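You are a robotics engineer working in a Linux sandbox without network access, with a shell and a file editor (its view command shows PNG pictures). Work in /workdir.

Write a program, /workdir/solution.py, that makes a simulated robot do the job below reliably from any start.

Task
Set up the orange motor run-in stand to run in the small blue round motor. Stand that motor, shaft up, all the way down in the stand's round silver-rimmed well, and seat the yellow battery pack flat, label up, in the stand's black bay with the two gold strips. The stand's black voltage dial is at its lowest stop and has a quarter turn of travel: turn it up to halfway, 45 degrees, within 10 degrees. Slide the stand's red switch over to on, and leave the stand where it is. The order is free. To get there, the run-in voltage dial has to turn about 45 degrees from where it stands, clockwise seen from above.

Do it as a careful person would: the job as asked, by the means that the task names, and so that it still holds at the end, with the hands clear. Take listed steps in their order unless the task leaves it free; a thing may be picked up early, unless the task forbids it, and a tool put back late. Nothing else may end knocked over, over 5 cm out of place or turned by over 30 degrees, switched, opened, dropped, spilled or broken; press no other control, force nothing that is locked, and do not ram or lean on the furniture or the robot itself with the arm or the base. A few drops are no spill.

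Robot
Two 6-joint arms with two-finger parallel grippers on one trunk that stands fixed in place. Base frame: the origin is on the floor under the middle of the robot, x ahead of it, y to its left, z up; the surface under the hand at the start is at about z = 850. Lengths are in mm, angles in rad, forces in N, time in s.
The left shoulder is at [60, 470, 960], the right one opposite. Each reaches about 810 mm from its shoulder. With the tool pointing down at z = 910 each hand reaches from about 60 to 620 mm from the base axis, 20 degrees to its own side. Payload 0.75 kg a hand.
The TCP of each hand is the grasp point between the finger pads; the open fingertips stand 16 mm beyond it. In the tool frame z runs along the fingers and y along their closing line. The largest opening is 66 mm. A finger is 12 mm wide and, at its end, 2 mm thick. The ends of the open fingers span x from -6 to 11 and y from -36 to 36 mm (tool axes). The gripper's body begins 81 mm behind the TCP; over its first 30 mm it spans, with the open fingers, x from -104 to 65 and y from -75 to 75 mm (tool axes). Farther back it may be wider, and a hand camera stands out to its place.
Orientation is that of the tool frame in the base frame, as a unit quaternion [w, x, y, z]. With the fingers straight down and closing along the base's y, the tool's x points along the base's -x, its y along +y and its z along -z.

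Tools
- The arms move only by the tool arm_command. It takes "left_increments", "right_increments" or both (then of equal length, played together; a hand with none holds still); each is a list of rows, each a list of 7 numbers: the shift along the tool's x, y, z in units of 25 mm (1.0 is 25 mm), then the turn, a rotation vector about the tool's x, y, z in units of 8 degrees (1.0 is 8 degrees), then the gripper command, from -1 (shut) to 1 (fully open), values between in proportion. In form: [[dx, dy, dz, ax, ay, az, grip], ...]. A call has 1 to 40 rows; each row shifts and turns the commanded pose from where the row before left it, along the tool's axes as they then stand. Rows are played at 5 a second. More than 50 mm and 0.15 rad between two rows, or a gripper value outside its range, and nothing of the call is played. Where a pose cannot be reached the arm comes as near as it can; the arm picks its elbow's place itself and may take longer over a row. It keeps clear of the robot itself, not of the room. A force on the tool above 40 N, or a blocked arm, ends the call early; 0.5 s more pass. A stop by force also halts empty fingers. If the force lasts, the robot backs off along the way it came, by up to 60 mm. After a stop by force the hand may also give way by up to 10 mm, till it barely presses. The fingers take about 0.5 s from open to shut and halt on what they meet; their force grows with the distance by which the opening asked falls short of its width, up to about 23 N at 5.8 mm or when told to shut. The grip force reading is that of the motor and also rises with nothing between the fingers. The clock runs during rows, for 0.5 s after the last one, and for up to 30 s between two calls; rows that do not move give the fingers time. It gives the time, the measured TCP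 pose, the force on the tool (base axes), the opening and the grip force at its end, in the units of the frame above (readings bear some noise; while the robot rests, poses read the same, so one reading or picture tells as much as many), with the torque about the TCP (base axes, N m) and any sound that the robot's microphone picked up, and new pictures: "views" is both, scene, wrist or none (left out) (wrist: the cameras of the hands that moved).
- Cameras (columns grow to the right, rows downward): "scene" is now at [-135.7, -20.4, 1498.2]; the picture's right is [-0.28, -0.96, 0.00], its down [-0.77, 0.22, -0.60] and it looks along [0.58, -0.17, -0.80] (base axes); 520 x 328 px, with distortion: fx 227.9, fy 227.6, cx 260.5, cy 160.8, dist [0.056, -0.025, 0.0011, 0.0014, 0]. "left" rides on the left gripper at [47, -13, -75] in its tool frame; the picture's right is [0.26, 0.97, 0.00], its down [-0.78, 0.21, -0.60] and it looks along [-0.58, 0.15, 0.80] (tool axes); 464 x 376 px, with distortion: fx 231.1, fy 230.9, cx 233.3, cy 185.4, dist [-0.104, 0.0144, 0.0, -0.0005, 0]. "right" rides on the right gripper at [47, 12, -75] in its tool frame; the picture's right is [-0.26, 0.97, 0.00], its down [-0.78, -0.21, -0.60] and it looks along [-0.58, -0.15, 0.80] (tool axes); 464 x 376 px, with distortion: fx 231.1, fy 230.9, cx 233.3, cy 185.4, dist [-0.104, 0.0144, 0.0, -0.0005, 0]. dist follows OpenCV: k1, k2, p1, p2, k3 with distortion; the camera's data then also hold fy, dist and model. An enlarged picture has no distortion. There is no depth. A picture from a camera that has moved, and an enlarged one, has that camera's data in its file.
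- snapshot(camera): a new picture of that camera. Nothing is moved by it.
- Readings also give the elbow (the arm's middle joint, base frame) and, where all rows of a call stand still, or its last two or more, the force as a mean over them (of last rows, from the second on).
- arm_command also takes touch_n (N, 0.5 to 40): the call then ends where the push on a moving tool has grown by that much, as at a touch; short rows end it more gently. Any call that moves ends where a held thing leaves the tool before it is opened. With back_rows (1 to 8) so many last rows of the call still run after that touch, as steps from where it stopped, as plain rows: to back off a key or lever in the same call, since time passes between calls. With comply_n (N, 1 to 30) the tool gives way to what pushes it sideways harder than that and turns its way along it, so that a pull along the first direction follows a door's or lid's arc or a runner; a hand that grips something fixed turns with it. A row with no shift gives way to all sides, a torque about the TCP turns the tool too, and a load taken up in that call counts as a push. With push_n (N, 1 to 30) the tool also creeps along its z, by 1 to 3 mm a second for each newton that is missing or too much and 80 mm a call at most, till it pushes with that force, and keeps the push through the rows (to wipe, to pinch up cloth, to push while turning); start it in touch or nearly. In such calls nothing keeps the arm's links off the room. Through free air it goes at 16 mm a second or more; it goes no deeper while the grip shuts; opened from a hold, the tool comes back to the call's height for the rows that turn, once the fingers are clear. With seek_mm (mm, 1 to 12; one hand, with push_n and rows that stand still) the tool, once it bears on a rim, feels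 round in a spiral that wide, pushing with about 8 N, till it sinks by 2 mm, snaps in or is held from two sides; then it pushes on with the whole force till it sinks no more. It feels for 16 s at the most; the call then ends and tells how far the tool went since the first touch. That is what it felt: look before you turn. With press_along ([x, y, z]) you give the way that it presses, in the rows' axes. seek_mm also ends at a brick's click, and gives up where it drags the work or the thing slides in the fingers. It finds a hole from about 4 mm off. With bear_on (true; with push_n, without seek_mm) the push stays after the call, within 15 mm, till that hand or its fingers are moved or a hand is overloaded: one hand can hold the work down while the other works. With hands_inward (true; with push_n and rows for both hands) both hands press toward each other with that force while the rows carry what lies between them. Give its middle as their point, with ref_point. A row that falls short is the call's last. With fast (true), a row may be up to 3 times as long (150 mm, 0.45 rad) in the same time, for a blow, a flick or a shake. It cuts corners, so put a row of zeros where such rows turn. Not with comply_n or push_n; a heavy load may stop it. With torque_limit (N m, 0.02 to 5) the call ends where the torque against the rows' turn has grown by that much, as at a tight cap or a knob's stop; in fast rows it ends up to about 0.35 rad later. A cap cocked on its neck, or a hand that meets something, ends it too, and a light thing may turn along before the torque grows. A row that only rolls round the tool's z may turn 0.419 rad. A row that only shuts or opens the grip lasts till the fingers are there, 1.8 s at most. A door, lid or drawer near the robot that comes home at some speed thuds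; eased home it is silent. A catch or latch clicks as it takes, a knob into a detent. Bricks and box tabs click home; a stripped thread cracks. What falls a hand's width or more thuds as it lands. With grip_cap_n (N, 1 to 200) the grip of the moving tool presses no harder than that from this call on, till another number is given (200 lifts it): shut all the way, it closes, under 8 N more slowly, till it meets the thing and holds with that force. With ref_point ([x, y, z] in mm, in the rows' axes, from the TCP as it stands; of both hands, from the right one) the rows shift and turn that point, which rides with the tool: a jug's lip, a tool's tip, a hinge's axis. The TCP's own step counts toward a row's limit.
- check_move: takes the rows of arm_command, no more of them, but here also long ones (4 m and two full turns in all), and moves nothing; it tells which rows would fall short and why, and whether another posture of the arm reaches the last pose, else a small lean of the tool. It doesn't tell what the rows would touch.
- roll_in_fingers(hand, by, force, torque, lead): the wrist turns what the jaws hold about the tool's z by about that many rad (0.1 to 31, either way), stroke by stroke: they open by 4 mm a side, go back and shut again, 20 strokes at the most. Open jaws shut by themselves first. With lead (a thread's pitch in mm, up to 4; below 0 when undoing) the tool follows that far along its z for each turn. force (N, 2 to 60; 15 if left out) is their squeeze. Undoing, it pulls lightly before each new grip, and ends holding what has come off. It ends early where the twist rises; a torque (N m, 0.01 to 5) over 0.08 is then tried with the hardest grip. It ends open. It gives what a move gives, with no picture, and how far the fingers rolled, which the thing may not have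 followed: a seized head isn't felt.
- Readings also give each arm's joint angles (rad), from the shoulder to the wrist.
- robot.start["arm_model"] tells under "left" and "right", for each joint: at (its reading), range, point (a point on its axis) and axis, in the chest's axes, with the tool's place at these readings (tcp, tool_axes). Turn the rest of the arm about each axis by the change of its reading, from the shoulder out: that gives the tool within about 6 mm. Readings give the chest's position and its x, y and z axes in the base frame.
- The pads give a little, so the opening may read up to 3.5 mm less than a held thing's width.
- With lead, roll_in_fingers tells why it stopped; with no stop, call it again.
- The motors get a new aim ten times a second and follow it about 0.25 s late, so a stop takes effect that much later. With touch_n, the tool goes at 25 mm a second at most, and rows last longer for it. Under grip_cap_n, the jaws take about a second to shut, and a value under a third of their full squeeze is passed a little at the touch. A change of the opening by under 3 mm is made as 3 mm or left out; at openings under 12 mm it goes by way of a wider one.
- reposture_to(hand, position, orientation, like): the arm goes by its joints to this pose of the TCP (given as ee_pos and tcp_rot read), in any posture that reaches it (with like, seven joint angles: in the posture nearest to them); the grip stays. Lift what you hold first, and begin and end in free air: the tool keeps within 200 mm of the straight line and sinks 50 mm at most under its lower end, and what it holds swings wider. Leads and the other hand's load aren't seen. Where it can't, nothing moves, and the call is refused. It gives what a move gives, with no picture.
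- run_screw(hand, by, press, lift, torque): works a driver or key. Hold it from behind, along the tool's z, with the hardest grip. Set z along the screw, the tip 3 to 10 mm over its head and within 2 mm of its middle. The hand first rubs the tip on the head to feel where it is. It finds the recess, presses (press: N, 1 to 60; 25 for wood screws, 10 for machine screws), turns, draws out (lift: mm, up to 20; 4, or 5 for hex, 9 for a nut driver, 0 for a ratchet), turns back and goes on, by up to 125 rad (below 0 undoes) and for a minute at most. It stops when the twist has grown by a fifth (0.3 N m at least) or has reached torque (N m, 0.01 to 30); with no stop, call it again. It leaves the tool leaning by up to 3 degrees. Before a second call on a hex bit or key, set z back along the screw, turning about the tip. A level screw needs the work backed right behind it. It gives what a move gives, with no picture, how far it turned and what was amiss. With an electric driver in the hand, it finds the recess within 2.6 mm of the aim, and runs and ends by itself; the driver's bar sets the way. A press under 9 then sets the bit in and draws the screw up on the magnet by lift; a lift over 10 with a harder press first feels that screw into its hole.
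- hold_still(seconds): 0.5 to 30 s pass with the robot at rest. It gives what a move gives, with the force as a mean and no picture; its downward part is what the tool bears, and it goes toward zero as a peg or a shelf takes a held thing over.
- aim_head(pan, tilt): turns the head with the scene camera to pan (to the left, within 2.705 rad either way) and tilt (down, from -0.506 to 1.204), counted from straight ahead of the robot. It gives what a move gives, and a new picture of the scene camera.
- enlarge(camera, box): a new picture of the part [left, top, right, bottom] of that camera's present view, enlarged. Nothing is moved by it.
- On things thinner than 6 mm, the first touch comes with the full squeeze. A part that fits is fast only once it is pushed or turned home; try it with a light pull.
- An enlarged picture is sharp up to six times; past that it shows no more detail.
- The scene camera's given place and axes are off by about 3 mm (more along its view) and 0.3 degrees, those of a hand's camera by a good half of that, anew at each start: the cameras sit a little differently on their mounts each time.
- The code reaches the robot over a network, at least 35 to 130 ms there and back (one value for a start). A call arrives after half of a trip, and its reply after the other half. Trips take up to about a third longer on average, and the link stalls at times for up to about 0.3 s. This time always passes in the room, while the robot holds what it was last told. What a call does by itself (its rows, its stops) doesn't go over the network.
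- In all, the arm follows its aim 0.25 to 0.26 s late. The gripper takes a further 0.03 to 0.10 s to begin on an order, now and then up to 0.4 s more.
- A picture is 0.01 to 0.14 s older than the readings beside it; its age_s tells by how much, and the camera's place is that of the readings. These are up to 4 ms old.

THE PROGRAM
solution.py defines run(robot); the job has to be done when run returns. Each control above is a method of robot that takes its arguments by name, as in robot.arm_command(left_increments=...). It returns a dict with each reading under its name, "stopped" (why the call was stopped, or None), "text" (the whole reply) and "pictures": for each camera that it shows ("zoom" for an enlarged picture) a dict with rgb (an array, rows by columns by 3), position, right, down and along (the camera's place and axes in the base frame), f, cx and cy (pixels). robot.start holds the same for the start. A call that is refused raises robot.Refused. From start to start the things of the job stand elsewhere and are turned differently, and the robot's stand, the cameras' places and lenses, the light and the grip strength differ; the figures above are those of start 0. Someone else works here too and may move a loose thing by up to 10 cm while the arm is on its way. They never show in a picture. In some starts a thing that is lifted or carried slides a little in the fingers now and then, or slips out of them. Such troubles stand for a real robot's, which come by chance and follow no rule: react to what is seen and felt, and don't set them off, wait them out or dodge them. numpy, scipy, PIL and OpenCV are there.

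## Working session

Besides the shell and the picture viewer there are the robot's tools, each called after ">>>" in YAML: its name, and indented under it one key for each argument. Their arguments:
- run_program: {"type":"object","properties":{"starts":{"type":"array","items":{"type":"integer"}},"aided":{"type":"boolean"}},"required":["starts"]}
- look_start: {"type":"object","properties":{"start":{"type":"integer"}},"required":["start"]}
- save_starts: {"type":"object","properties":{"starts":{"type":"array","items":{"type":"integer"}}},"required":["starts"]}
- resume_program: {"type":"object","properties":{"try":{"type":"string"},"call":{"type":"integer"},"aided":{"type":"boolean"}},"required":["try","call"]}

Start 0 reads:
t: 0.0
left_ee_pos: [280.8, 73.2, 1106.8]
left_tcp_rot: [-0.003, 0.001, 1.0, 0.005]
left_force: [-0.5, 1.8, -1.6]
left_torque: [0.0, -0.05, 0.0]
left_gripper_width: 66.0
left_grip_force: 0.0
left_joint angles: [1.063, 0.4, 0.0, 0.855, 0.0, 1.899, 1.061]
left_elbow: [143.2, 320.0, 1213.0]
right_ee_pos: [311.1, -170.0, 1107.8]
right_tcp_rot: [-0.003, 0.0, 1.0, -0.004]
right_force: [0.2, 0.6, -1.1]
right_torque: [0.01, -0.04, 0.02]
right_gripper_width: 66.0
right_grip_force: 0.1
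right_joint angles: [0.874, 0.134, 0.0, 1.241, 0.0, 1.777, 0.873]
right_elbow: [124.0, -393.9, 1249.0]
chest position: [0.0, 0.1, 960.2]
chest axes: [[1.0, 0.0, 0.0], [0.0, 1.0, 0.0], [0.0, 0.0, 1.0]]
head pan, tilt: [-0.279, 0.923]
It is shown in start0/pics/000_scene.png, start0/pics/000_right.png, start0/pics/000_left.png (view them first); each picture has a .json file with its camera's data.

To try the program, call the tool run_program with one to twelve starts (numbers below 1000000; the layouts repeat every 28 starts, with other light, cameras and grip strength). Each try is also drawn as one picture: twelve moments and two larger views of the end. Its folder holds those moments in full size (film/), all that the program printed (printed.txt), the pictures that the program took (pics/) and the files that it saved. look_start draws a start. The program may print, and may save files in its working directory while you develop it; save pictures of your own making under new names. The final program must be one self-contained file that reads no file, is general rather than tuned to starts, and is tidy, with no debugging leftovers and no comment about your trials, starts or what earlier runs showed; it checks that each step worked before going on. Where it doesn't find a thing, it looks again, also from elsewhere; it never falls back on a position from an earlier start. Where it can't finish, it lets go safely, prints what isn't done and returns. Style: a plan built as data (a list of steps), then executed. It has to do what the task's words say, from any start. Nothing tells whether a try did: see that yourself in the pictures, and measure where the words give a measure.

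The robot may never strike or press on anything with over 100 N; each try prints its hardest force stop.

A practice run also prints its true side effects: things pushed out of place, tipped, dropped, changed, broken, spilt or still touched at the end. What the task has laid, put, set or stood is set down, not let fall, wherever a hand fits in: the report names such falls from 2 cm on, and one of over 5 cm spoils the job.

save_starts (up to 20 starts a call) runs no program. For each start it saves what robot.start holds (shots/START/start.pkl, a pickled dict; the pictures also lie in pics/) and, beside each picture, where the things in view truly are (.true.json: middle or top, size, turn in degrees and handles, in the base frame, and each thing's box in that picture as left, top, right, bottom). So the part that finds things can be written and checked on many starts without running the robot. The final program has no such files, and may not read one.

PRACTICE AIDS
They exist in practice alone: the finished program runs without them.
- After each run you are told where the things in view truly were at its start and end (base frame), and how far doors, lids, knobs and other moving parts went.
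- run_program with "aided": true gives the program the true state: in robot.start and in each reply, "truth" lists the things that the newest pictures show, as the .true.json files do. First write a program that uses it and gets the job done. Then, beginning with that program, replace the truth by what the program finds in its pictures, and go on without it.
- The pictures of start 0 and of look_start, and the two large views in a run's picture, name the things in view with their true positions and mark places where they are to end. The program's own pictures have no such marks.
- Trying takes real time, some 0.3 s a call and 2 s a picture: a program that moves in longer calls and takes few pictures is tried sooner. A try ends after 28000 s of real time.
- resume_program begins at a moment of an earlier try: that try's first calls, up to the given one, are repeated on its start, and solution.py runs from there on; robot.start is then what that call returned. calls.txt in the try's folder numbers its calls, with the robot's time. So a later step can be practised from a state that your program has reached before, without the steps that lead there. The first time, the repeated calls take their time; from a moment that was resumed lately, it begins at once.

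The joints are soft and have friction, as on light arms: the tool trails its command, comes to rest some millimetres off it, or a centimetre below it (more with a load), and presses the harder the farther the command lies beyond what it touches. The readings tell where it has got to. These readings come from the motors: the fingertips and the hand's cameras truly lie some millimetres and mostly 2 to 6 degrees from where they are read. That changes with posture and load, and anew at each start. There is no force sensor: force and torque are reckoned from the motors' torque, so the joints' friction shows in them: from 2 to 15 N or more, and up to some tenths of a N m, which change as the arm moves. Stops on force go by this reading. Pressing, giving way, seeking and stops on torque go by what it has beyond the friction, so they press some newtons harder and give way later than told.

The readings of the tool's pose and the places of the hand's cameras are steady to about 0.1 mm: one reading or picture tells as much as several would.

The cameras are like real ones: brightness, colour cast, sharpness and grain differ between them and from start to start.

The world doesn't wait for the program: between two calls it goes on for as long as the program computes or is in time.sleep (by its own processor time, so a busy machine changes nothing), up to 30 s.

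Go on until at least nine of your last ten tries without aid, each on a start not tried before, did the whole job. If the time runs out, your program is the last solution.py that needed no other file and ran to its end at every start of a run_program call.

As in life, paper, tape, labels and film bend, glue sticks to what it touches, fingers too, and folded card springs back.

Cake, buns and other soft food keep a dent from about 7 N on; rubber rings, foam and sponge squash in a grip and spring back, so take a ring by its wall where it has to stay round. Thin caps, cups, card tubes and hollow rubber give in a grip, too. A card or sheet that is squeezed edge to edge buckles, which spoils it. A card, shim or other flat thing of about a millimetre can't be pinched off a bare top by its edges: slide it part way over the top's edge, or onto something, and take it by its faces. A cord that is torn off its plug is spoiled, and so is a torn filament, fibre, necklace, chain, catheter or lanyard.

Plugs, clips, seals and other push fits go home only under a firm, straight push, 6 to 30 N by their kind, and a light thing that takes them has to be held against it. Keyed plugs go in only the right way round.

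```bash
cd /workdir; ls -laR . | head -50; cat start0/pics/*.json; nproc; python3 -c "import cv2, scipy, numpy; print(cv2.__version__, scipy.__version__, numpy.__version__)"
```

```text
.:
total 16
drwxr-xr-x  4 agent agent 4096 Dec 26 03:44 .
drwxr-xr-x 22 root  root  4096 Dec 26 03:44 ..
drwxr-xr-x  2 agent agent 4096 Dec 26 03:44 pics
drwxr-xr-x  3 agent agent 4096 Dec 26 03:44 start0

./pics:
total 8
drwxr-xr-x 2 agent agent 4096 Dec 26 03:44 .
drwxr-xr-x 4 agent agent 4096 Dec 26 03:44 ..

./start0:
total 12
drwxr-xr-x 3 agent agent 4096 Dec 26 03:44 .
drwxr-xr-x 4 agent agent 4096 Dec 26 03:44 ..
drwxr-xr-x 2 agent agent 4096 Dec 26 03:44 pics

./start0/pics:
total 988
drwxr-xr-x 2 agent agent   4096 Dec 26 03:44 .
drwxr-xr-x 3 agent agent   4096 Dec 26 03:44 ..
-rw-r--r-- 1 agent agent    269 Jan  1  1970 000_left.json
-rw-r--r-- 1 agent agent 358006 Jan  1  1970 000_left.png
-rw-r--r-- 1 agent agent    274 Jan  1  1970 000_right.json
-rw-r--r-- 1 agent agent 329890 Jan  1  1970 000_right.png
-rw-r--r-- 1 agent agent    273 Jan  1  1970 000_scene.json
-rw-r--r-- 1 agent agent 297721 Jan  1  1970 000_scene.png
{"position": [233.7, 59.6, 1183.1], "right": [-0.2543, 0.967, 0.0115], "down": [0.7795, 0.1978, 0.5944], "along": [0.5725, 0.1601, -0.8041], "f": 231.1, "cx": 233.3, "cy": 185.4, "fy": 230.9, "dist": [-0.104, 0.0144, 0.0, -0.0005, 0], "model": "radial", "age_s": 0.044}{"position": [264.9, -156.7, 1184.2], "right": [0.2558, 0.9667, -0.0099], "down": [0.7792, -0.2002, 0.5939], "along": [0.5721, -0.1597, -0.8046], "f": 231.1, "cx": 233.3, "cy": 185.4, "fy": 230.9, "dist": [-0.104, 0.0144, 0.0, -0.0005, 0], "model": "radial", "age_s": 0.023}{"position": [-135.7, -20.4, 1498.2], "right": [-0.2753, -0.9614, 0.0], "down": [-0.7672, 0.2197, -0.6026], "along": [0.5794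, -0.1659, -0.798], "f": 227.9, "cx": 260.5, "cy": 160.8, "fy": 227.6, "dist": [0.056, -0.025, 0.0011, 0.0014, 0], "model": "radial", "age_s": 0.029}2
4.12.0 1.16.1 2.3.5
```

View /workdir/start0/pics/000_scene.png

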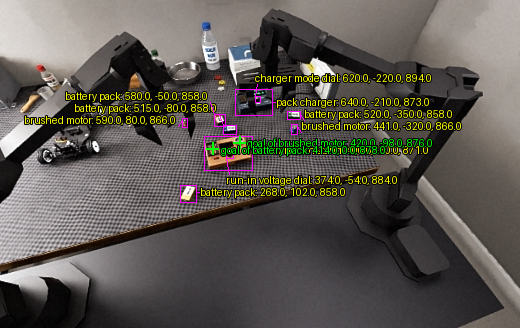

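View /workdir/start0/pics/000_right.png

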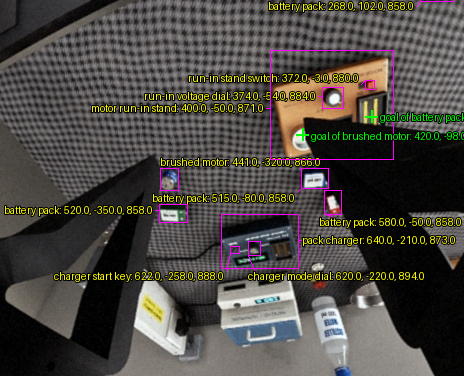

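View /workdir/start0/pics/000_left.png

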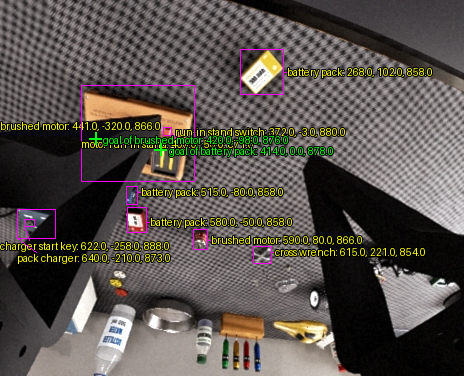

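>>> save_starts:
  starts: [0,1,2,3,4,5,6,7,8,9,10,11,12,13,14,15,16,17,18,19]

```text
shots/0: start.pkl, pics/000_scene.true.json, pics/000_right.true.json, pics/000_left.true.json
shots/1: start.pkl, pics/000_scene.true.json, pics/000_right.true.json, pics/000_left.true.json
shots/2: start.pkl, pics/000_scene.true.json, pics/000_right.true.json, pics/000_left.true.json
shots/3: start.pkl, pics/000_scene.true.json, pics/000_right.true.json, pics/000_left.true.json
shots/4: start.pkl, pics/000_scene.true.json, pics/000_right.true.json, pics/000_left.true.json
shots/5: start.pkl, pics/000_scene.true.json, pics/000_right.true.json, pics/000_left.true.json
shots/6: start.pkl, pics/000_scene.true.json, pics/000_right.true.json, pics/000_left.true.json
shots/7: start.pkl, pics/000_scene.true.json, pics/000_right.true.json, pics/000_left.true.json
shots/8: start.pkl, pics/000_scene.true.json, pics/000_right.true.json, pics/000_left.true.json
shots/9: start.pkl, pics/000_scene.true.json, pics/000_right.true.json, pics/000_left.true.json
shots/10: start.pkl, pics/000_scene.true.json, pics/000_right.true.json, pics/000_left.true.json
shots/11: start.pkl, pics/000_scene.true.json, pics/000_right.true.json, pics/000_left.true.json
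shots/12: start.pkl, pics/000_scene.true.json, pics/000_right.true.json, pics/000_left.true.json
shots/13: start.pkl, pics/000_scene.true.json, pics/000_right.true.json, pics/000_left.true.json
shots/14: start.pkl, pics/000_scene.true.json, pics/000_right.true.json, pics/000_left.true.json
shots/15: start.pkl, pics/000_scene.true.json, pics/000_right.true.json, pics/000_left.true.json
shots/16: start.pkl, pics/000_scene.true.json, pics/000_right.true.json, pics/000_left.true.json
shots/17: start.pkl, pics/000_scene.true.json, pics/000_right.true.json, pics/000_left.true.json
shots/18: start.pkl, pics/000_scene.true.json, pics/000_right.true.json, pics/000_left.true.json
shots/19: start.pkl, pics/000_scene.true.json, pics/000_right.true.json, pics/000_left.true.json
```

>>> look_start:
  start: 1

```text
t: 0.0
left_ee_pos: [277.0, 86.4, 1132.9]
left_tcp_rot: [-0.003, 0.002, 1.0, 0.004]
left_force: [0.7, 1.1, -2.3]
left_torque: [-0.09, -0.05, -0.02]
left_gripper_width: 66.0
left_grip_force: 0.1
left_joint angles: [1.054, 0.379, 0.0, 0.794, 0.002, 1.981, 1.052]
left_elbow: [142.0, 324.8, 1217.0]
right_ee_pos: [270.1, -106.0, 1107.1]
right_tcp_rot: [-0.002, 0.002, 1.0, -0.005]
right_force: [-1.5, -0.6, -1.3]
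right_torque: [0.05, -0.01, 0.0]
right_gripper_width: 66.0
right_grip_force: 0.1
right_joint angles: [1.047, 0.248, 0.0, 1.086, 0.0, 1.82, 1.052]
right_elbow: [124.9, -356.1, 1236.0]
chest position: [-0.1, 0.0, 960.0]
chest axes: [[1.0, -0.0002, 0.0], [0.0002, 1.0, 0.0], [0.0, 0.0, 1.0]]
head pan, tilt: [-0.03, 0.77]
pictures: runs/002_start1/pics/000_scene.png, runs/002_start1/pics/000_right.png, runs/002_start1/pics/000_left.png
```

>>> save_starts:
  starts: [20,21,22,23,24,25,26,27,28,29,30,31,32,33,34,35,36,37,38,39]

```text
shots/20: start.pkl, pics/000_scene.true.json, pics/000_right.true.json, pics/000_left.true.json
shots/21: start.pkl, pics/000_scene.true.json, pics/000_right.true.json, pics/000_left.true.json
shots/22: start.pkl, pics/000_scene.true.json, pics/000_right.true.json, pics/000_left.true.json
shots/23: start.pkl, pics/000_scene.true.json, pics/000_right.true.json, pics/000_left.true.json
shots/24: start.pkl, pics/000_scene.true.json, pics/000_right.true.json, pics/000_left.true.json
shots/25: start.pkl, pics/000_scene.true.json, pics/000_right.true.json, pics/000_left.true.json
shots/26: start.pkl, pics/000_scene.true.json, pics/000_right.true.json, pics/000_left.true.json
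shots/27: start.pkl, pics/000_scene.true.json, pics/000_right.true.json, pics/000_left.true.json
shots/28: start.pkl, pics/000_scene.true.json, pics/000_right.true.json, pics/000_left.true.json
shots/29: start.pkl, pics/000_scene.true.json, pics/000_right.true.json, pics/000_left.true.json
shots/30: start.pkl, pics/000_scene.true.json, pics/000_right.true.json, pics/000_left.true.json
shots/31: start.pkl, pics/000_scene.true.json, pics/000_right.true.json, pics/000_left.true.json
shots/32: start.pkl, pics/000_scene.true.json, pics/000_right.true.json, pics/000_left.true.json
shots/33: start.pkl, pics/000_scene.true.json, pics/000_right.true.json, pics/000_left.true.json
shots/34: start.pkl, pics/000_scene.true.json, pics/000_right.true.json, pics/000_left.true.json
shots/35: start.pkl, pics/000_scene.true.json, pics/000_right.true.json, pics/000_left.true.json
shots/36: start.pkl, pics/000_scene.true.json, pics/000_right.true.json, pics/000_left.true.json
shots/37: start.pkl, pics/000_scene.true.json, pics/000_right.true.json, pics/000_left.true.json
shots/38: start.pkl, pics/000_scene.true.json, pics/000_right.true.json, pics/000_left.true.json
shots/39: start.pkl, pics/000_scene.true.json, pics/000_right.true.json, pics/000_left.true.json
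```

```bash
cd /workdir; ls shots/0 shots/0/pics; cat shots/0/pics/000_scene.true.json; echo; python3 -c "
import pickle
s=pickle.load(open('shots/0/start.pkl','rb'))
for k,v in s.items():
    if k=='pictures':
        for c,p in v.items(): print(c,{a:(b if a!='rgb' else b.shape) for a,b in p.items()})
    else: print(k,repr(v))
"
```

```text
shots/0:
pics
start.pkl

shots/0/pics:
000_left.json
000_left.png
000_left.true.json
000_right.json
000_right.png
000_right.true.json
000_scene.json
000_scene.png
000_scene.true.json
{"time_s": 0.0, "things": [{"name": "brushed motor", "centre": [441.0, -320.0, 866.0], "size": [24.0, 24.0, 33.0], "yaw": 177.0, "tilt": 0, "foot_top_z": [850.0, 883.0], "box": [291, 124, 297, 134]}, {"name": "run-in stand motor well", "top": [420.0, -98.0, 876.0], "size": [27.0, 27.0], "yaw": -90.0}, {"name": "battery pack", "centre": [268.0, 102.0, 858.0], "size": [30.0, 48.0, 17.0], "yaw": 60.0, "tilt": 0, "foot_top_z": [850.0, 867.0], "box": [180, 185, 196, 202]}, {"name": "run-in stand pack bay", "top": [414.0, 0.0, 878.0], "size": [34.0, 52.0], "yaw": -90.0}, {"name": "run-in voltage dial", "centre": [374.0, -54.0, 884.0], "handles": [[374.0, -54.0, 889.0]], "moves": "turns", "axis": [0.0, 0.0, -1.0], "pivot": [374.0, -54.0, 876.0], "now": 0.0, "shut_open": [0.0, 90.0], "box": [226, 149, 233, 158]}, {"name": "run-in stand switch", "centre": [372.0, -3.0, 880.0], "handles": [[372.0, -3.0, 881.0]], "moves": "slides", "axis": [0.0, -1.0, 0.0], "now": 0.0, "shut_open": [0.0, 8.0]}, {"name": "motor run-in stand", "centre": [400.0, -50.0, 871.0], "size": [150.0, 110.0, 43.0], "yaw": -90.0, "tilt": 0, "foot_top_z": [850.0, 893.0], "box": [204, 136, 252, 170]}, {"name": "battery pack", "centre": [515.0, -80.0, 858.0], "size": [30.0, 48.0, 17.0], "yaw":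 -10.0, "tilt": 0, "foot_top_z": [850.0, 867.0], "box": [223, 125, 236, 134]}, {"name": "battery pack", "centre": [520.0, -350.0, 858.0], "size": [30.0, 48.0, 17.0], "yaw": -20.0, "tilt": 0, "foot_top_z": [850.0, 867.0], "box": [287, 111, 300, 119]}, {"name": "charger mode dial", "centre": [620.0, -220.0, 894.0], "handles": [[620.0, -220.0, 899.0]], "moves": "turns", "axis": [0.0, 0.0, -1.0], "pivot": [620.0, -220.0, 886.0], "now": 0.0, "shut_open": [0.0, 90.0], "box": [255, 96, 260, 102]}, {"name": "battery pack", "centre": [580.0, -50.0, 858.0], "size": [30.0, 48.0, 17.0], "yaw": -82.0, "tilt": 0, "foot_top_z": [850.0, 867.0], "box": [214, 114, 225, 126]}, {"name": "charger start key", "centre": [622.0, -258.0, 888.0], "handles": [[622.0, -258.0, 890.0]], "moves": "slides", "axis": [0.0, 0.0, -1.0], "now": -0.0, "shut_open": [0.0, 2.0]}, {"name": "brushed motor", "centre": [590.0, 80.0, 866.0], "size": [24.0, 24.0, 33.0], "yaw": -90.0, "tilt": 0, "foot_top_z": [850.0, 883.0], "box": [182, 118, 187, 127]}, {"name": "pack charger", "centre": [640.0, -210.0, 873.0], "size": [140.0, 100.0, 47.0], "yaw": -90.0, "tilt": 0, "foot_top_z": [850.0, 897.0], "box": [235, 89, 272, 115]}, {"name": "cross wrench", "centre": [615.0, 221.0, 854.0], "size": [40.0, 58.0, 10.0], "yaw": -104.0, "tilt": 4, "foot_top_z": [848.0, 861.0]}]}
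stopped None
text 't: 0.0\nleft_ee_pos: [280.8, 73.2, 1106.8]\nleft_tcp_rot: [-0.003, 0.001, 1.0, 0.005]\nleft_force: [-0.5, 1.8, -1.6]\nleft_torque: [0.0, -0.05, 0.0]\nleft_gripper_width: 66.0\nleft_grip_force: 0.0\nleft_joint angles: [1.063, 0.4, 0.0, 0.855, 0.0, 1.899, 1.061]\nleft_elbow: [143.2, 320.0, 1213.0]\nright_ee_pos: [311.1, -170.0, 1107.8]\nright_tcp_rot: [-0.003, 0.0, 1.0, -0.004]\nright_force: [0.2, 0.6, -1.1]\nright_torque: [0.01, -0.04, 0.02]\nright_gripper_width: 66.0\nright_grip_force: 0.1\nright_joint angles: [0.874, 0.134, 0.0, 1.241, 0.0, 1.777, 0.873]\nright_elbow: [124.0, -393.9, 1249.0]\nchest position: [0.0, 0.1, 960.2]\nchest axes: [[1.0, 0.0, 0.0], [0.0, 1.0, 0.0], [0.0, 0.0, 1.0]]\nhead pan, tilt: [-0.279, 0.923]'
t 0.0
left_ee_pos [280.8, 73.2, 1106.8]
left_tcp_rot [-0.003, 0.001, 1.0, 0.005]
left_force [-0.5, 1.8, -1.6]
left_torque [0.0, -0.05, 0.0]
left_gripper_width 66.0
left_grip_force 0.0
left_joint angles [1.063, 0.4, 0.0, 0.855, 0.0, 1.899, 1.061]
left_elbow [143.2, 320.0, 1213.0]
right_ee_pos [311.1, -170.0, 1107.8]
right_tcp_rot [-0.003, 0.0, 1.0, -0.004]
right_force [0.2, 0.6, -1.1]
right_torque [0.01, -0.04, 0.02]
right_gripper_width 66.0
right_grip_force 0.1
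right_joint angles [0.874, 0.134, 0.0, 1.241, 0.0, 1.777, 0.873]
right_elbow [124.0, -393.9, 1249.0]
chest position [0.0, 0.1, 960.2]
chest axes [[1.0, 0.0, 0.0], [0.0, 1.0, 0.0], [0.0, 0.0, 1.0]]
head pan, tilt [-0.279, 0.923]
scene {'position': array([-135.7,  -20.4, 1498.2]), 'right': array([-0.2753, -0.9614,  0.    ]), 'down': array([-0.7672,  0.2197, -0.6026]), 'along': array([ 0.5794, -0.1659, -0.798 ]), 'f': 227.9, 'cx': 260.5, 'cy': 160.8, 'fy': 227.6, 'dist': array([ 0.056 , -0.025 ,  0.0011,  0.0014,  0.    ]), 'model': 'radial', 'age_s': 0.029, 'rgb': (328, 520, 3)}
right {'position': array([ 264.9, -156.7, 1184.2]), 'right': array([ 0.2558,  0.9667, -0.0099]), 'down': array([ 0.7792, -0.2002,  0.5939]), 'along': array([ 0.5721, -0.1597, -0.8046]), 'f': 231.1, 'cx': 233.3, 'cy': 185.4, 'fy': 230.9, 'dist': array([-0.104 ,  0.0144,  0.    , -0.0005,  0.    ]), 'model': 'radial', 'age_s': 0.023, 'rgb': (376, 464, 3)}
left {'position': array([ 233.7,   59.6, 1183.1]), 'right': array([-0.2543,  0.967 ,  0.0115]), 'down': array([0.7795, 0.1978, 0.5944]), 'along': array([ 0.5725,  0.1601, -0.8041]), 'f': 231.1, 'cx': 233.3, 'cy': 185.4, 'fy': 230.9, 'dist': array([-0.104 ,  0.0144,  0.    , -0.0005,  0.    ]), 'model': 'radial', 'age_s': 0.044, 'rgb': (376, 464, 3)}
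arm_model {'left': {'at': [1.06291, 0.39933, 0.0, 0.85539, 0.0, 1.89962, 1.06133], 'range': [[-3.05433, 3.05433], [-1.81514, 1.22173], [0.0, 0.0], [0.03491, 3.10669], [-3.05433, 3.05433], [-1.8326, 2.19911], [-3.05433, 3.05433]], 'point': [[60.0, 470.0, -48.1], [60.0, 470.0, 0.0], [60.0, 470.0, 0.0], [143.4, 320.1, 253.3], [235.8, 154.0, 315.4], [282.1, 71.0, 346.5], [281.4, 72.2, 241.8]], 'axis': [[0.0, 0.0, -1.0], [0.8738, 0.4863, 0.0], [0.0, 0.0, 0.0], [0.8738, 0.4863, 0.0], [-0.4622, 0.8305, -0.3109], [0.8738, 0.4863, 0.0], [0.0061, -0.011, 0.9999]], 'slides': [False, False, False, False, False, False, False], 'tcp': [280.9, 73.2, 146.8], 'tool_axes': [[-1.0, 0.0009, 0.0053], [0.0009, 0.9999, 0.011], [-0.0053, 0.011, -0.9999]]}, 'right': {'at': [0.87424, 0.13369, 0.0, 1.24145, 0.0, 1.77692, 0.87266], 'range': [[-3.05433, 3.05433], [-1.81514, 1.22173], [0.0, 0.0], [0.03491, 3.10669], [-3.05433, 3.05433], [-1.8326, 2.19911], [-3.05433, 3.05433]], 'point': [[60.0, -470.0, -48.0], [60.0, -470.0, 0.0], [60.0, -470.0, 0.0], [123.5, -394.0, 289.4], [249.4, -243.6, 328.2], [312.4, -168.3, 347.7], [311.6, -169.2, 242.9]], 'axis': [[0.0, 0.0, 1.0], [-0.767, 0.6416, 0.0], [0.0, 0.0, 0.0], [-0.767, 0.6416, 0.0], [0.6294, 0.7524, 0.1943], [-0.767, 0.6416, 0.0], [-0.0068, -0.0081, -0.9999]], 'slides': [False, False, False, False, False, False, False], 'tcp': [311.1, -169.9, 147.9], 'tool_axes': [[-1.0, -0.0007, 0.006], [-0.0007, 1.0, -0.0081], [-0.006, -0.0081, -0.9999]]}}
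```

```bash
cd /workdir; cat > tab.py <<'E'
import json,pickle,glob
for s in range(40):
    th={}
    al=[]
    for c in ['scene','left','right']:
        for t in json.load(open(f'shots/{s}/pics/000_{c}.true.json'))['things']:
            k=(t['name'],tuple(t.get('centre',t.get('top'))))
            if k not in th: th[k]=t; al.append(t)
    st=pickle.load(open(f'shots/{s}/start.pkl','rb'))
    print('==',s,st['left_ee_pos'],st['right_ee_pos'],st['head pan, tilt'],st['chest position'],st['pictures']['scene']['position'])
    for t in al:
        print('   ',t['name'],t.get('centre',t.get('top')),t.get('size'),t.get('yaw'),t.get('tilt'),t.get('axis',''),t.get('now',''),t.get('shut_open',''))
E
python3 tab.py | head -150
```

```text
== 0 [280.8, 73.2, 1106.8] [311.1, -170.0, 1107.8] [-0.279, 0.923] [0.0, 0.1, 960.2] [-135.7  -20.4 1498.2]
    brushed motor [441.0, -320.0, 866.0] [24.0, 24.0, 33.0] 177.0 0   
    run-in stand motor well [420.0, -98.0, 876.0] [27.0, 27.0] -90.0 None   
    battery pack [268.0, 102.0, 858.0] [30.0, 48.0, 17.0] 60.0 0   
    run-in stand pack bay [414.0, 0.0, 878.0] [34.0, 52.0] -90.0 None   
    run-in voltage dial [374.0, -54.0, 884.0] None None None [0.0, 0.0, -1.0] 0.0 [0.0, 90.0]
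    run-in stand switch [372.0, -3.0, 880.0] None None None [0.0, -1.0, 0.0] 0.0 [0.0, 8.0]
    motor run-in stand [400.0, -50.0, 871.0] [150.0, 110.0, 43.0] -90.0 0   
    battery pack [515.0, -80.0, 858.0] [30.0, 48.0, 17.0] -10.0 0   
    battery pack [520.0, -350.0, 858.0] [30.0, 48.0, 17.0] -20.0 0   
    charger mode dial [620.0, -220.0, 894.0] None None None [0.0, 0.0, -1.0] 0.0 [0.0, 90.0]
    battery pack [580.0, -50.0, 858.0] [30.0, 48.0, 17.0] -82.0 0   
    charger start key [622.0, -258.0, 888.0] None None None [0.0, 0.0, -1.0] -0.0 [0.0, 2.0]
    brushed motor [590.0, 80.0, 866.0] [24.0, 24.0, 33.0] -90.0 0   
    pack charger [640.0, -210.0, 873.0] [140.0, 100.0, 47.0] -90.0 0   
    cross wrench [615.0, 221.0, 854.0] [40.0, 58.0, 10.0] -104.0 4   
== 1 [277.0, 86.4, 1132.9] [270.1, -106.0, 1107.1] [-0.03, 0.77] [-0.1, 0.0, 960.0] [-125.    -2.5 1510.3]
    brushed motor [345.0, -164.0, 866.0] [24.0, 24.0, 33.0] -86.0 0   
    run-in stand motor well [420.0, -98.0, 876.0] [27.0, 27.0] -90.0 None   
    battery pack [309.0, 150.0, 858.0] [30.0, 48.0, 17.0] -53.0 0   
    run-in stand pack bay [414.0, 0.0, 878.0] [34.0, 52.0] -90.0 None   
    run-in voltage dial [374.0, -54.0, 884.0] None None None [0.0, 0.0, -1.0] 0.0 [0.0, 90.0]
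    run-in stand switch [371.0, -3.0, 880.0] None None None [0.0, -1.0, 0.0] 0.0 [0.0, 8.0]
    motor run-in stand [400.0, -50.0, 871.0] [150.0, 110.0, 43.0] -90.0 0   
    battery pack [515.0, -80.0, 858.0] [30.0, 48.0, 17.0] -10.0 0   
    battery pack [580.0, -50.0, 858.0] [30.0, 48.0, 17.0] -82.0 0   
    brushed motor [590.0, 80.0, 866.0] [24.0, 24.0, 33.0] -90.0 0   
    charger mode dial [620.0, -220.0, 894.0] None None None [0.0, 0.0, -1.0] 0.0 [0.0, 90.0]
    battery pack [520.0, -350.0, 858.0] [30.0, 48.0, 17.0] -20.0 0   
    charger start key [622.0, -258.0, 888.0] None None None [0.0, 0.0, -1.0] -0.0 [0.0, 2.0]
== 2 [282.8, 67.2, 1106.2] [258.0, -131.8, 1146.4] [0.026, 0.705] [-0.0, -0.1, 959.8] [-122.3    2.2 1515.7]
    brushed motor [304.0, -233.0, 866.0] [24.0, 24.0, 33.0] 101.0 0   
    run-in stand motor well [420.0, -98.0, 876.0] [27.0, 27.0] -90.0 None   
    battery pack [291.0, -13.0, 858.0] [30.0, 48.0, 17.0] 178.0 0   
    run-in stand pack bay [414.0, 0.0, 878.0] [34.0, 52.0] -90.0 None   
    run-in voltage dial [374.0, -54.0, 884.0] None None None [0.0, 0.0, -1.0] 0.0 [0.0, 90.0]
    run-in stand switch [371.0, -3.0, 880.0] None None None [0.0, -1.0, 0.0] 0.0 [0.0, 8.0]
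    motor run-in stand [400.0, -50.0, 871.0] [150.0, 110.0, 43.0] -90.0 0   
    battery pack [515.0, -80.0, 858.0] [30.0, 48.0, 17.0] -10.0 0   
    brushed motor [590.0, 80.0, 866.0] [24.0, 24.0, 33.0] -90.0 0   
    battery pack [580.0, -50.0, 858.0] [30.0, 48.0, 17.0] -82.0 0   
    battery pack [520.0, -350.0, 858.0] [30.0, 48.0, 17.0] -20.0 0   
    cross wrench [615.0, 221.0, 854.0] [40.0, 58.0, 10.0] -104.0 4   
    charger mode dial [620.0, -220.0, 894.0] None None None [0.0, 0.0, -1.0] 0.0 [0.0, 90.0]
== 3 [277.6, 85.5, 1107.2] [306.3, -178.0, 1107.7] [-0.368, 0.836] [0.1, 0.1, 959.9] [-133.3  -28.4 1505. ]
    brushed motor [415.0, -339.0, 866.0] [24.0, 24.0, 33.0] 12.0 0   
    run-in stand motor well [420.0, -98.0, 876.0] [27.0, 27.0] -90.0 None   
    battery pack [410.0, 169.0, 858.0] [30.0, 48.0, 17.0] 94.0 0   
    run-in stand pack bay [414.0, 0.0, 878.0] [34.0, 52.0] -90.0 None   
    run-in voltage dial [374.0, -54.0, 884.0] None None None [0.0, 0.0, -1.0] 0.0 [0.0, 90.0]
    run-in stand switch [372.0, -3.0, 880.0] None None None [0.0, -1.0, 0.0] 0.0 [0.0, 8.0]
    motor run-in stand [400.0, -50.0, 871.0] [150.0, 110.0, 43.0] -90.0 0   
    battery pack [515.0, -80.0, 858.0] [30.0, 48.0, 17.0] -10.0 0   
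    battery pack [520.0, -350.0, 858.0] [30.0, 48.0, 17.0] -20.0 0   
    charger mode dial [620.0, -220.0, 894.0] None None None [0.0, 0.0, -1.0] 0.0 [0.0, 90.0]
    battery pack [580.0, -50.0, 858.0] [30.0, 48.0, 17.0] -82.0 0   
    charger start key [622.0, -258.0, 888.0] None None None [0.0, 0.0, -1.0] -0.0 [0.0, 2.0]
    brushed motor [590.0, 80.0, 866.0] [24.0, 24.0, 33.0] -90.0 0   
    pack charger [640.0, -210.0, 873.0] [140.0, 100.0, 47.0] -90.0 0   
    cross wrench [615.0, 221.0, 854.0] [40.0, 58.0, 10.0] -104.0 4   
== 4 [278.8, 82.0, 1133.3] [298.3, -191.6, 1107.6] [0.106, 0.843] [0.1, 0.0, 959.8] [-128.9    8.3 1504.5]
    brushed motor [301.0, -261.0, 866.0] [24.0, 24.0, 33.0] 135.0 0   
    run-in stand motor well [420.0, -148.0, 876.0] [27.0, 27.0] -90.0 None   
    battery pack [342.0, 185.0, 858.0] [30.0, 48.0, 17.0] 54.0 0   
    run-in stand pack bay [414.0, -50.0, 878.0] [34.0, 52.0] -90.0 None   
    run-in voltage dial [374.0, -104.0, 884.0] None None None [0.0, 0.0, -1.0] 0.0 [0.0, 90.0]
    run-in stand switch [372.0, -53.0, 880.0] None None None [0.0, -1.0, 0.0] 0.0 [0.0, 8.0]
    motor run-in stand [400.0, -100.0, 871.0] [150.0, 110.0, 43.0] -90.0 0   
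    battery pack [515.0, -130.0, 858.0] [30.0, 48.0, 17.0] -10.0 0   
    battery pack [580.0, -100.0, 858.0] [30.0, 48.0, 17.0] -82.0 0   
    battery pack [520.0, -400.0, 858.0] [30.0, 48.0, 17.0] -20.0 0   
    charger mode dial [620.0, -270.0, 894.0] None None None [0.0, 0.0, -1.0] 0.0 [0.0, 90.0]
    charger start key [622.0, -308.0, 888.0] None None None [0.0, 0.0, -1.0] -0.0 [0.0, 2.0]
    brushed motor [590.0, 30.0, 866.0] [24.0, 24.0, 33.0] -90.0 0   
    pack charger [640.0, -260.0, 873.0] [140.0, 100.0, 47.0] -90.0 0   
    cross wrench [615.0, 171.0, 854.0] [40.0, 58.0, 10.0] -104.0 4   
== 5 [277.3, 87.8, 1106.5] [269.5, -108.3, 1107.4] [-0.389, 1.004] [-0.2, 0.0, 960.1] [-142.7  -26.3 1492.5]
    brushed motor [334.0, -161.0, 866.0] [24.0, 24.0, 33.0] -71.0 0   
    run-in stand motor well [420.0, -98.0, 876.0] [27.0, 27.0] -90.0 None   
    battery pack [273.0, 117.0, 858.0] [30.0, 48.0, 17.0] 44.0 0   
    run-in stand pack bay [414.0, 0.0, 878.0] [34.0, 52.0] -90.0 None   
    run-in voltage dial [374.0, -54.0, 884.0] None None None [0.0, 0.0, -1.0] 0.0 [0.0, 90.0]
    run-in stand switch [371.0, -3.0, 880.0] None None None [0.0, -1.0, 0.0] 0.0 [0.0, 8.0]
    motor run-in stand [400.0, -50.0, 871.0] [150.0, 110.0, 43.0] -90.0 0   
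    battery pack [515.0, -80.0, 858.0] [30.0, 48.0, 17.0] -10.0 0   
    brushed motor [590.0, 80.0, 866.0] [24.0, 24.0, 33.0] -90.0 0   
    battery pack [580.0, -50.0, 858.0] [30.0, 48.0, 17.0] -82.0 0   
    charger mode dial [620.0, -220.0, 894.0] None None None [0.0, 0.0, -1.0] 0.0 [0.0, 90.0]
    battery pack [520.0, -350.0, 858.0] [30.0, 48.0, 17.0] -20.0 0   
    charger start key [622.0, -258.0, 888.0] None None None [0.0, 0.0, -1.0] -0.0 [0.0, 2.0]
    cross wrench [615.0, 221.0, 854.0] [40.0, 58.0, 10.0] -104.0 4   
== 6 [278.0, 82.9, 1106.7] [269.4, -107.0, 1107.2] [0.171, 0.949] [0.2, 0.0, 959.8] [-135.4   12.4 1496.3]
    brushed motor [446.0, -175.0, 866.0] [24.0, 24.0, 33.0] 113.0 0   
    run-in stand motor well [470.0, -98.0, 876.0] [27.0, 27.0] -90.0 None   
    battery pack [423.0, 202.0, 858.0] [30.0, 48.0, 17.0] -62.0 0   
    run-in stand pack bay [464.0, 0.0, 878.0] [34.0, 52.0] -90.0 None   
    run-in voltage dial [424.0, -54.0, 884.0] None None None [0.0, 0.0, -1.0] 0.0 [0.0, 90.0]
    run-in stand switch [422.0, -3.0, 880.0] None None None [0.0, -1.0, 0.0] 0.0 [0.0, 8.0]
    motor run-in stand [450.0, -50.0, 871.0] [150.0, 110.0, 43.0] -90.0 0   
    battery pack [565.0, -80.0, 858.0] [30.0, 48.0, 17.0] -10.0 0   
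    brushed motor [640.0, 80.0, 866.0] [24.0, 24.0, 33.0] -90.0 0   
    battery pack [630.0, -50.0, 858.0] [30.0, 48.0, 17.0] -82.0 0   
== 7 [269.6, 107.2, 1107.1] [277.9, -83.3, 1106.1] [0.066, 0.686] [0.1, -0.1, 959.9] [-121.6    5.6 1517.4]
    brushed motor [425.0, -212.0, 866.0] [24.0, 24.0, 33.0] -143.0 0   
    run-in stand motor well [470.0, -48.0, 876.0] [27.0, 27.0] -90.0 None   
    battery pack [409.0, 253.0, 858.0] [30.0, 48.0, 17.0] -130.0 0   
    run-in stand pack bay [464.0, 50.0, 878.0] [34.0, 52.0] -90.0 None   
    run-in voltage dial [424.0, -4.0, 884.0] None None None [0.0, 0.0, -1.0] 0.0 [0.0, 90.0]
    run-in stand switch [422.0, 47.0, 880.0] None None None [0.0, -1.0, 0.0] 0.0 [0.0, 8.0]
    motor run-in stand [450.0, 0.0, 871.0] [150.0, 110.0, 43.0] -90.0 0   
    battery pack [565.0, -30.0, 858.0] [30.0, 48.0, 17.0] -10.0 0   
    brushed motor [640.0, 130.0, 866.0] [24.0, 24.0, 33.0] -90.0 0   
    battery pack [630.0, 0.0, 858.0] [30.0, 48.0, 17.0] -82.0 0   
    battery pack [570.0, -300.0, 858.0] [30.0, 48.0, 17.0] -20.0 0   
== 8 [270.1, 106.2, 1106.5] [307.3, -175.6, 1107.2] [-0.07, 0.756] [0.1, 0.0, 959.9] [-124.6   -5.7 1511.4]
    brushed motor [319.0, -182.0, 866.0] [24.0, 24.0, 33.0] -73.0 0   
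    run-in stand motor well [420.0, -98.0, 876.0] [27.0, 27.0] -90.0 None   
    battery pack [398.0, 83.0, 858.0] [30.0, 48.0, 17.0] -80.0 0   
    run-in stand pack bay [414.0, 0.0, 878.0] [34.0, 52.0] -90.0 None   
    run-in voltage dial [374.0, -54.0, 884.0] None None None [0.0, 0.0, -1.0] 0.0 [0.0, 90.0]
    run-in stand switch [372.0, -3.0, 880.0] None None None [0.0, -1.0, 0.0] 0.0 [0.0, 8.0]
    motor run-in stand [400.0, -50.0, 871.0] [150.0, 110.0, 43.0] -90.0 0   
    battery pack [515.0, -80.0, 858.0] [30.0, 48.0, 17.0] -10.0 0   
    battery pack [520.0, -350.0, 858.0] [30.0, 48.0, 17.0] -20.0 0   
    charger mode dial [620.0, -220.0, 894.0] None None None [0.0, 0.0, -1.0] 0.0 [0.0, 90.0]
    charger start key [622.0, -258.0, 888.0] None None None [0.0, 0.0, -1.0] -0.0 [0.0, 2.0]
    battery pack [580.0, -50.0, 858.0] [30.0, 48.0, 17.0] -82.0 0   
    brushed motor [590.0, 80.0, 866.0] [24.0, 24.0, 33.0] -90.0 0   
    pack charger [640.0, -210.0, 873.0] [140.0, 100.0, 47.0] -90.0 0   
    cross wrench [615.0, 221.0, 854.0] [40.0, 58.0, 10.0] -104.0 4   
== 9 [284.0, 60.8, 1105.9] [297.1, -192.9, 1107.7] [-0.113, 0.948] [-0.1, -0.1, 960.0] [-134.6   -8.2 1496.5]
    brushed motor [437.0, -321.0, 866.0] [24.0, 24.0, 33.0] 178.0 0   
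    run-in stand motor well [420.0, -98.0, 876.0] [27.0, 27.0] -90.0 None   
    battery pack [304.0, 151.0, 858.0] [30.0, 48.0, 17.0] 75.0 0   
    run-in stand pack bay [414.0, 0.0, 878.0] [34.0, 52.0] -90.0 None   
    run-in voltage dial [374.0, -54.0, 884.0] None None None [0.0, 0.0, -1.0] 0.0 [0.0, 90.0]
    run-in stand switch [372.0, -3.0, 880.0] None None None [0.0, -1.0, 0.0] 0.0 [0.0, 8.0]
    motor run-in stand [400.0, -50.0, 871.0] [150.0, 110.0, 43.0] -90.0 0   
    battery pack [515.0, -80.0, 858.0] [30.0, 48.0, 17.0] -10.0 0   
    battery pack [520.0, -350.0, 858.0] [30.0, 48.0, 17.0] -20.0 0   
    charger mode dial [620.0, -220.0, 894.0] None None None [0.0, 0.0, -1.0] 0.0 [0.0, 90.0]
    brushed motor [590.0, 80.0, 866.0] [24.0, 24.0, 33.0] -90.0 0   
    charger start key [622.0, -258.0, 888.0] None None None [0.0, 0.0, -1.0] -0.0 [0.0, 2.0]
    battery pack [580.0, -50.0, 858.0] [30.0, 48.0, 17.0] -82.0 0   
    pack charger [640.0, -210.0, 873.0] [140.0, 100.0, 47.0] -90.0 0   
    cross wrench [615.0, 221.0, 854.0] [40.0, 58.0, 10.0] -104.0 4   
== 10 [267.8, 112.4, 1107.0] [304.5, -181.4, 1107.3] [0.131, 0.698] [-0.2, -0.1, 960.0] [-122.7   11.1 1516.3]
    brushed motor [300.0, -177.0, 866.0] [24.0, 24.0, 33.0] -13.0 0   
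    run-in stand motor well [420.0, -98.0, 876.0] [27.0, 27.0] -90.0 None   
    battery pack [417.0, 191.0, 858.0] [30.0, 48.0, 17.0] -180.0 0   Traceback (most recent call last):
  File "/workdir/tab.py", line 12, in <module>
    print('   ',t['name'],t.get('centre',t.get('top')),t.get('size'),t.get('yaw'),t.get('tilt'),t.get('axis',''),t.get('now',''),t.get('shut_open',''))
    ~~~~~^^^^^^^^^^^^^^^^^^^^^^^^^^^^^^^^^^^^^^^^^^^^^^^^^^^^^^^^^^^^^^^^^^^^^^^^^^^^^^^^^^^^^^^^^^^^^^^^^^^^^^^^^^^^^^^^^^^^^^^^^^^^^^^^^^^^^^^^^^^^^^
BrokenPipeError: [Errno 32] Broken pipe
```

```bash
cd /workdir; mkdir -p v; python3 -c "
import cv2,numpy as np
for g in range(3):
    ims=[cv2.imread(f'shots/{s}/pics/000_scene.png') for s in range(g*12,g*12+12)]
    for i,im in enumerate(ims): cv2.putText(im,str(g*12+i),(5,20),0,0.7,(0,255,255),2)
    cv2.imwrite(f'v/sc{g}.png',np.vstack([np.hstack(ims[r*3:r*3+3]) for r in range(4)]))
"
```

```text
(no output)
```

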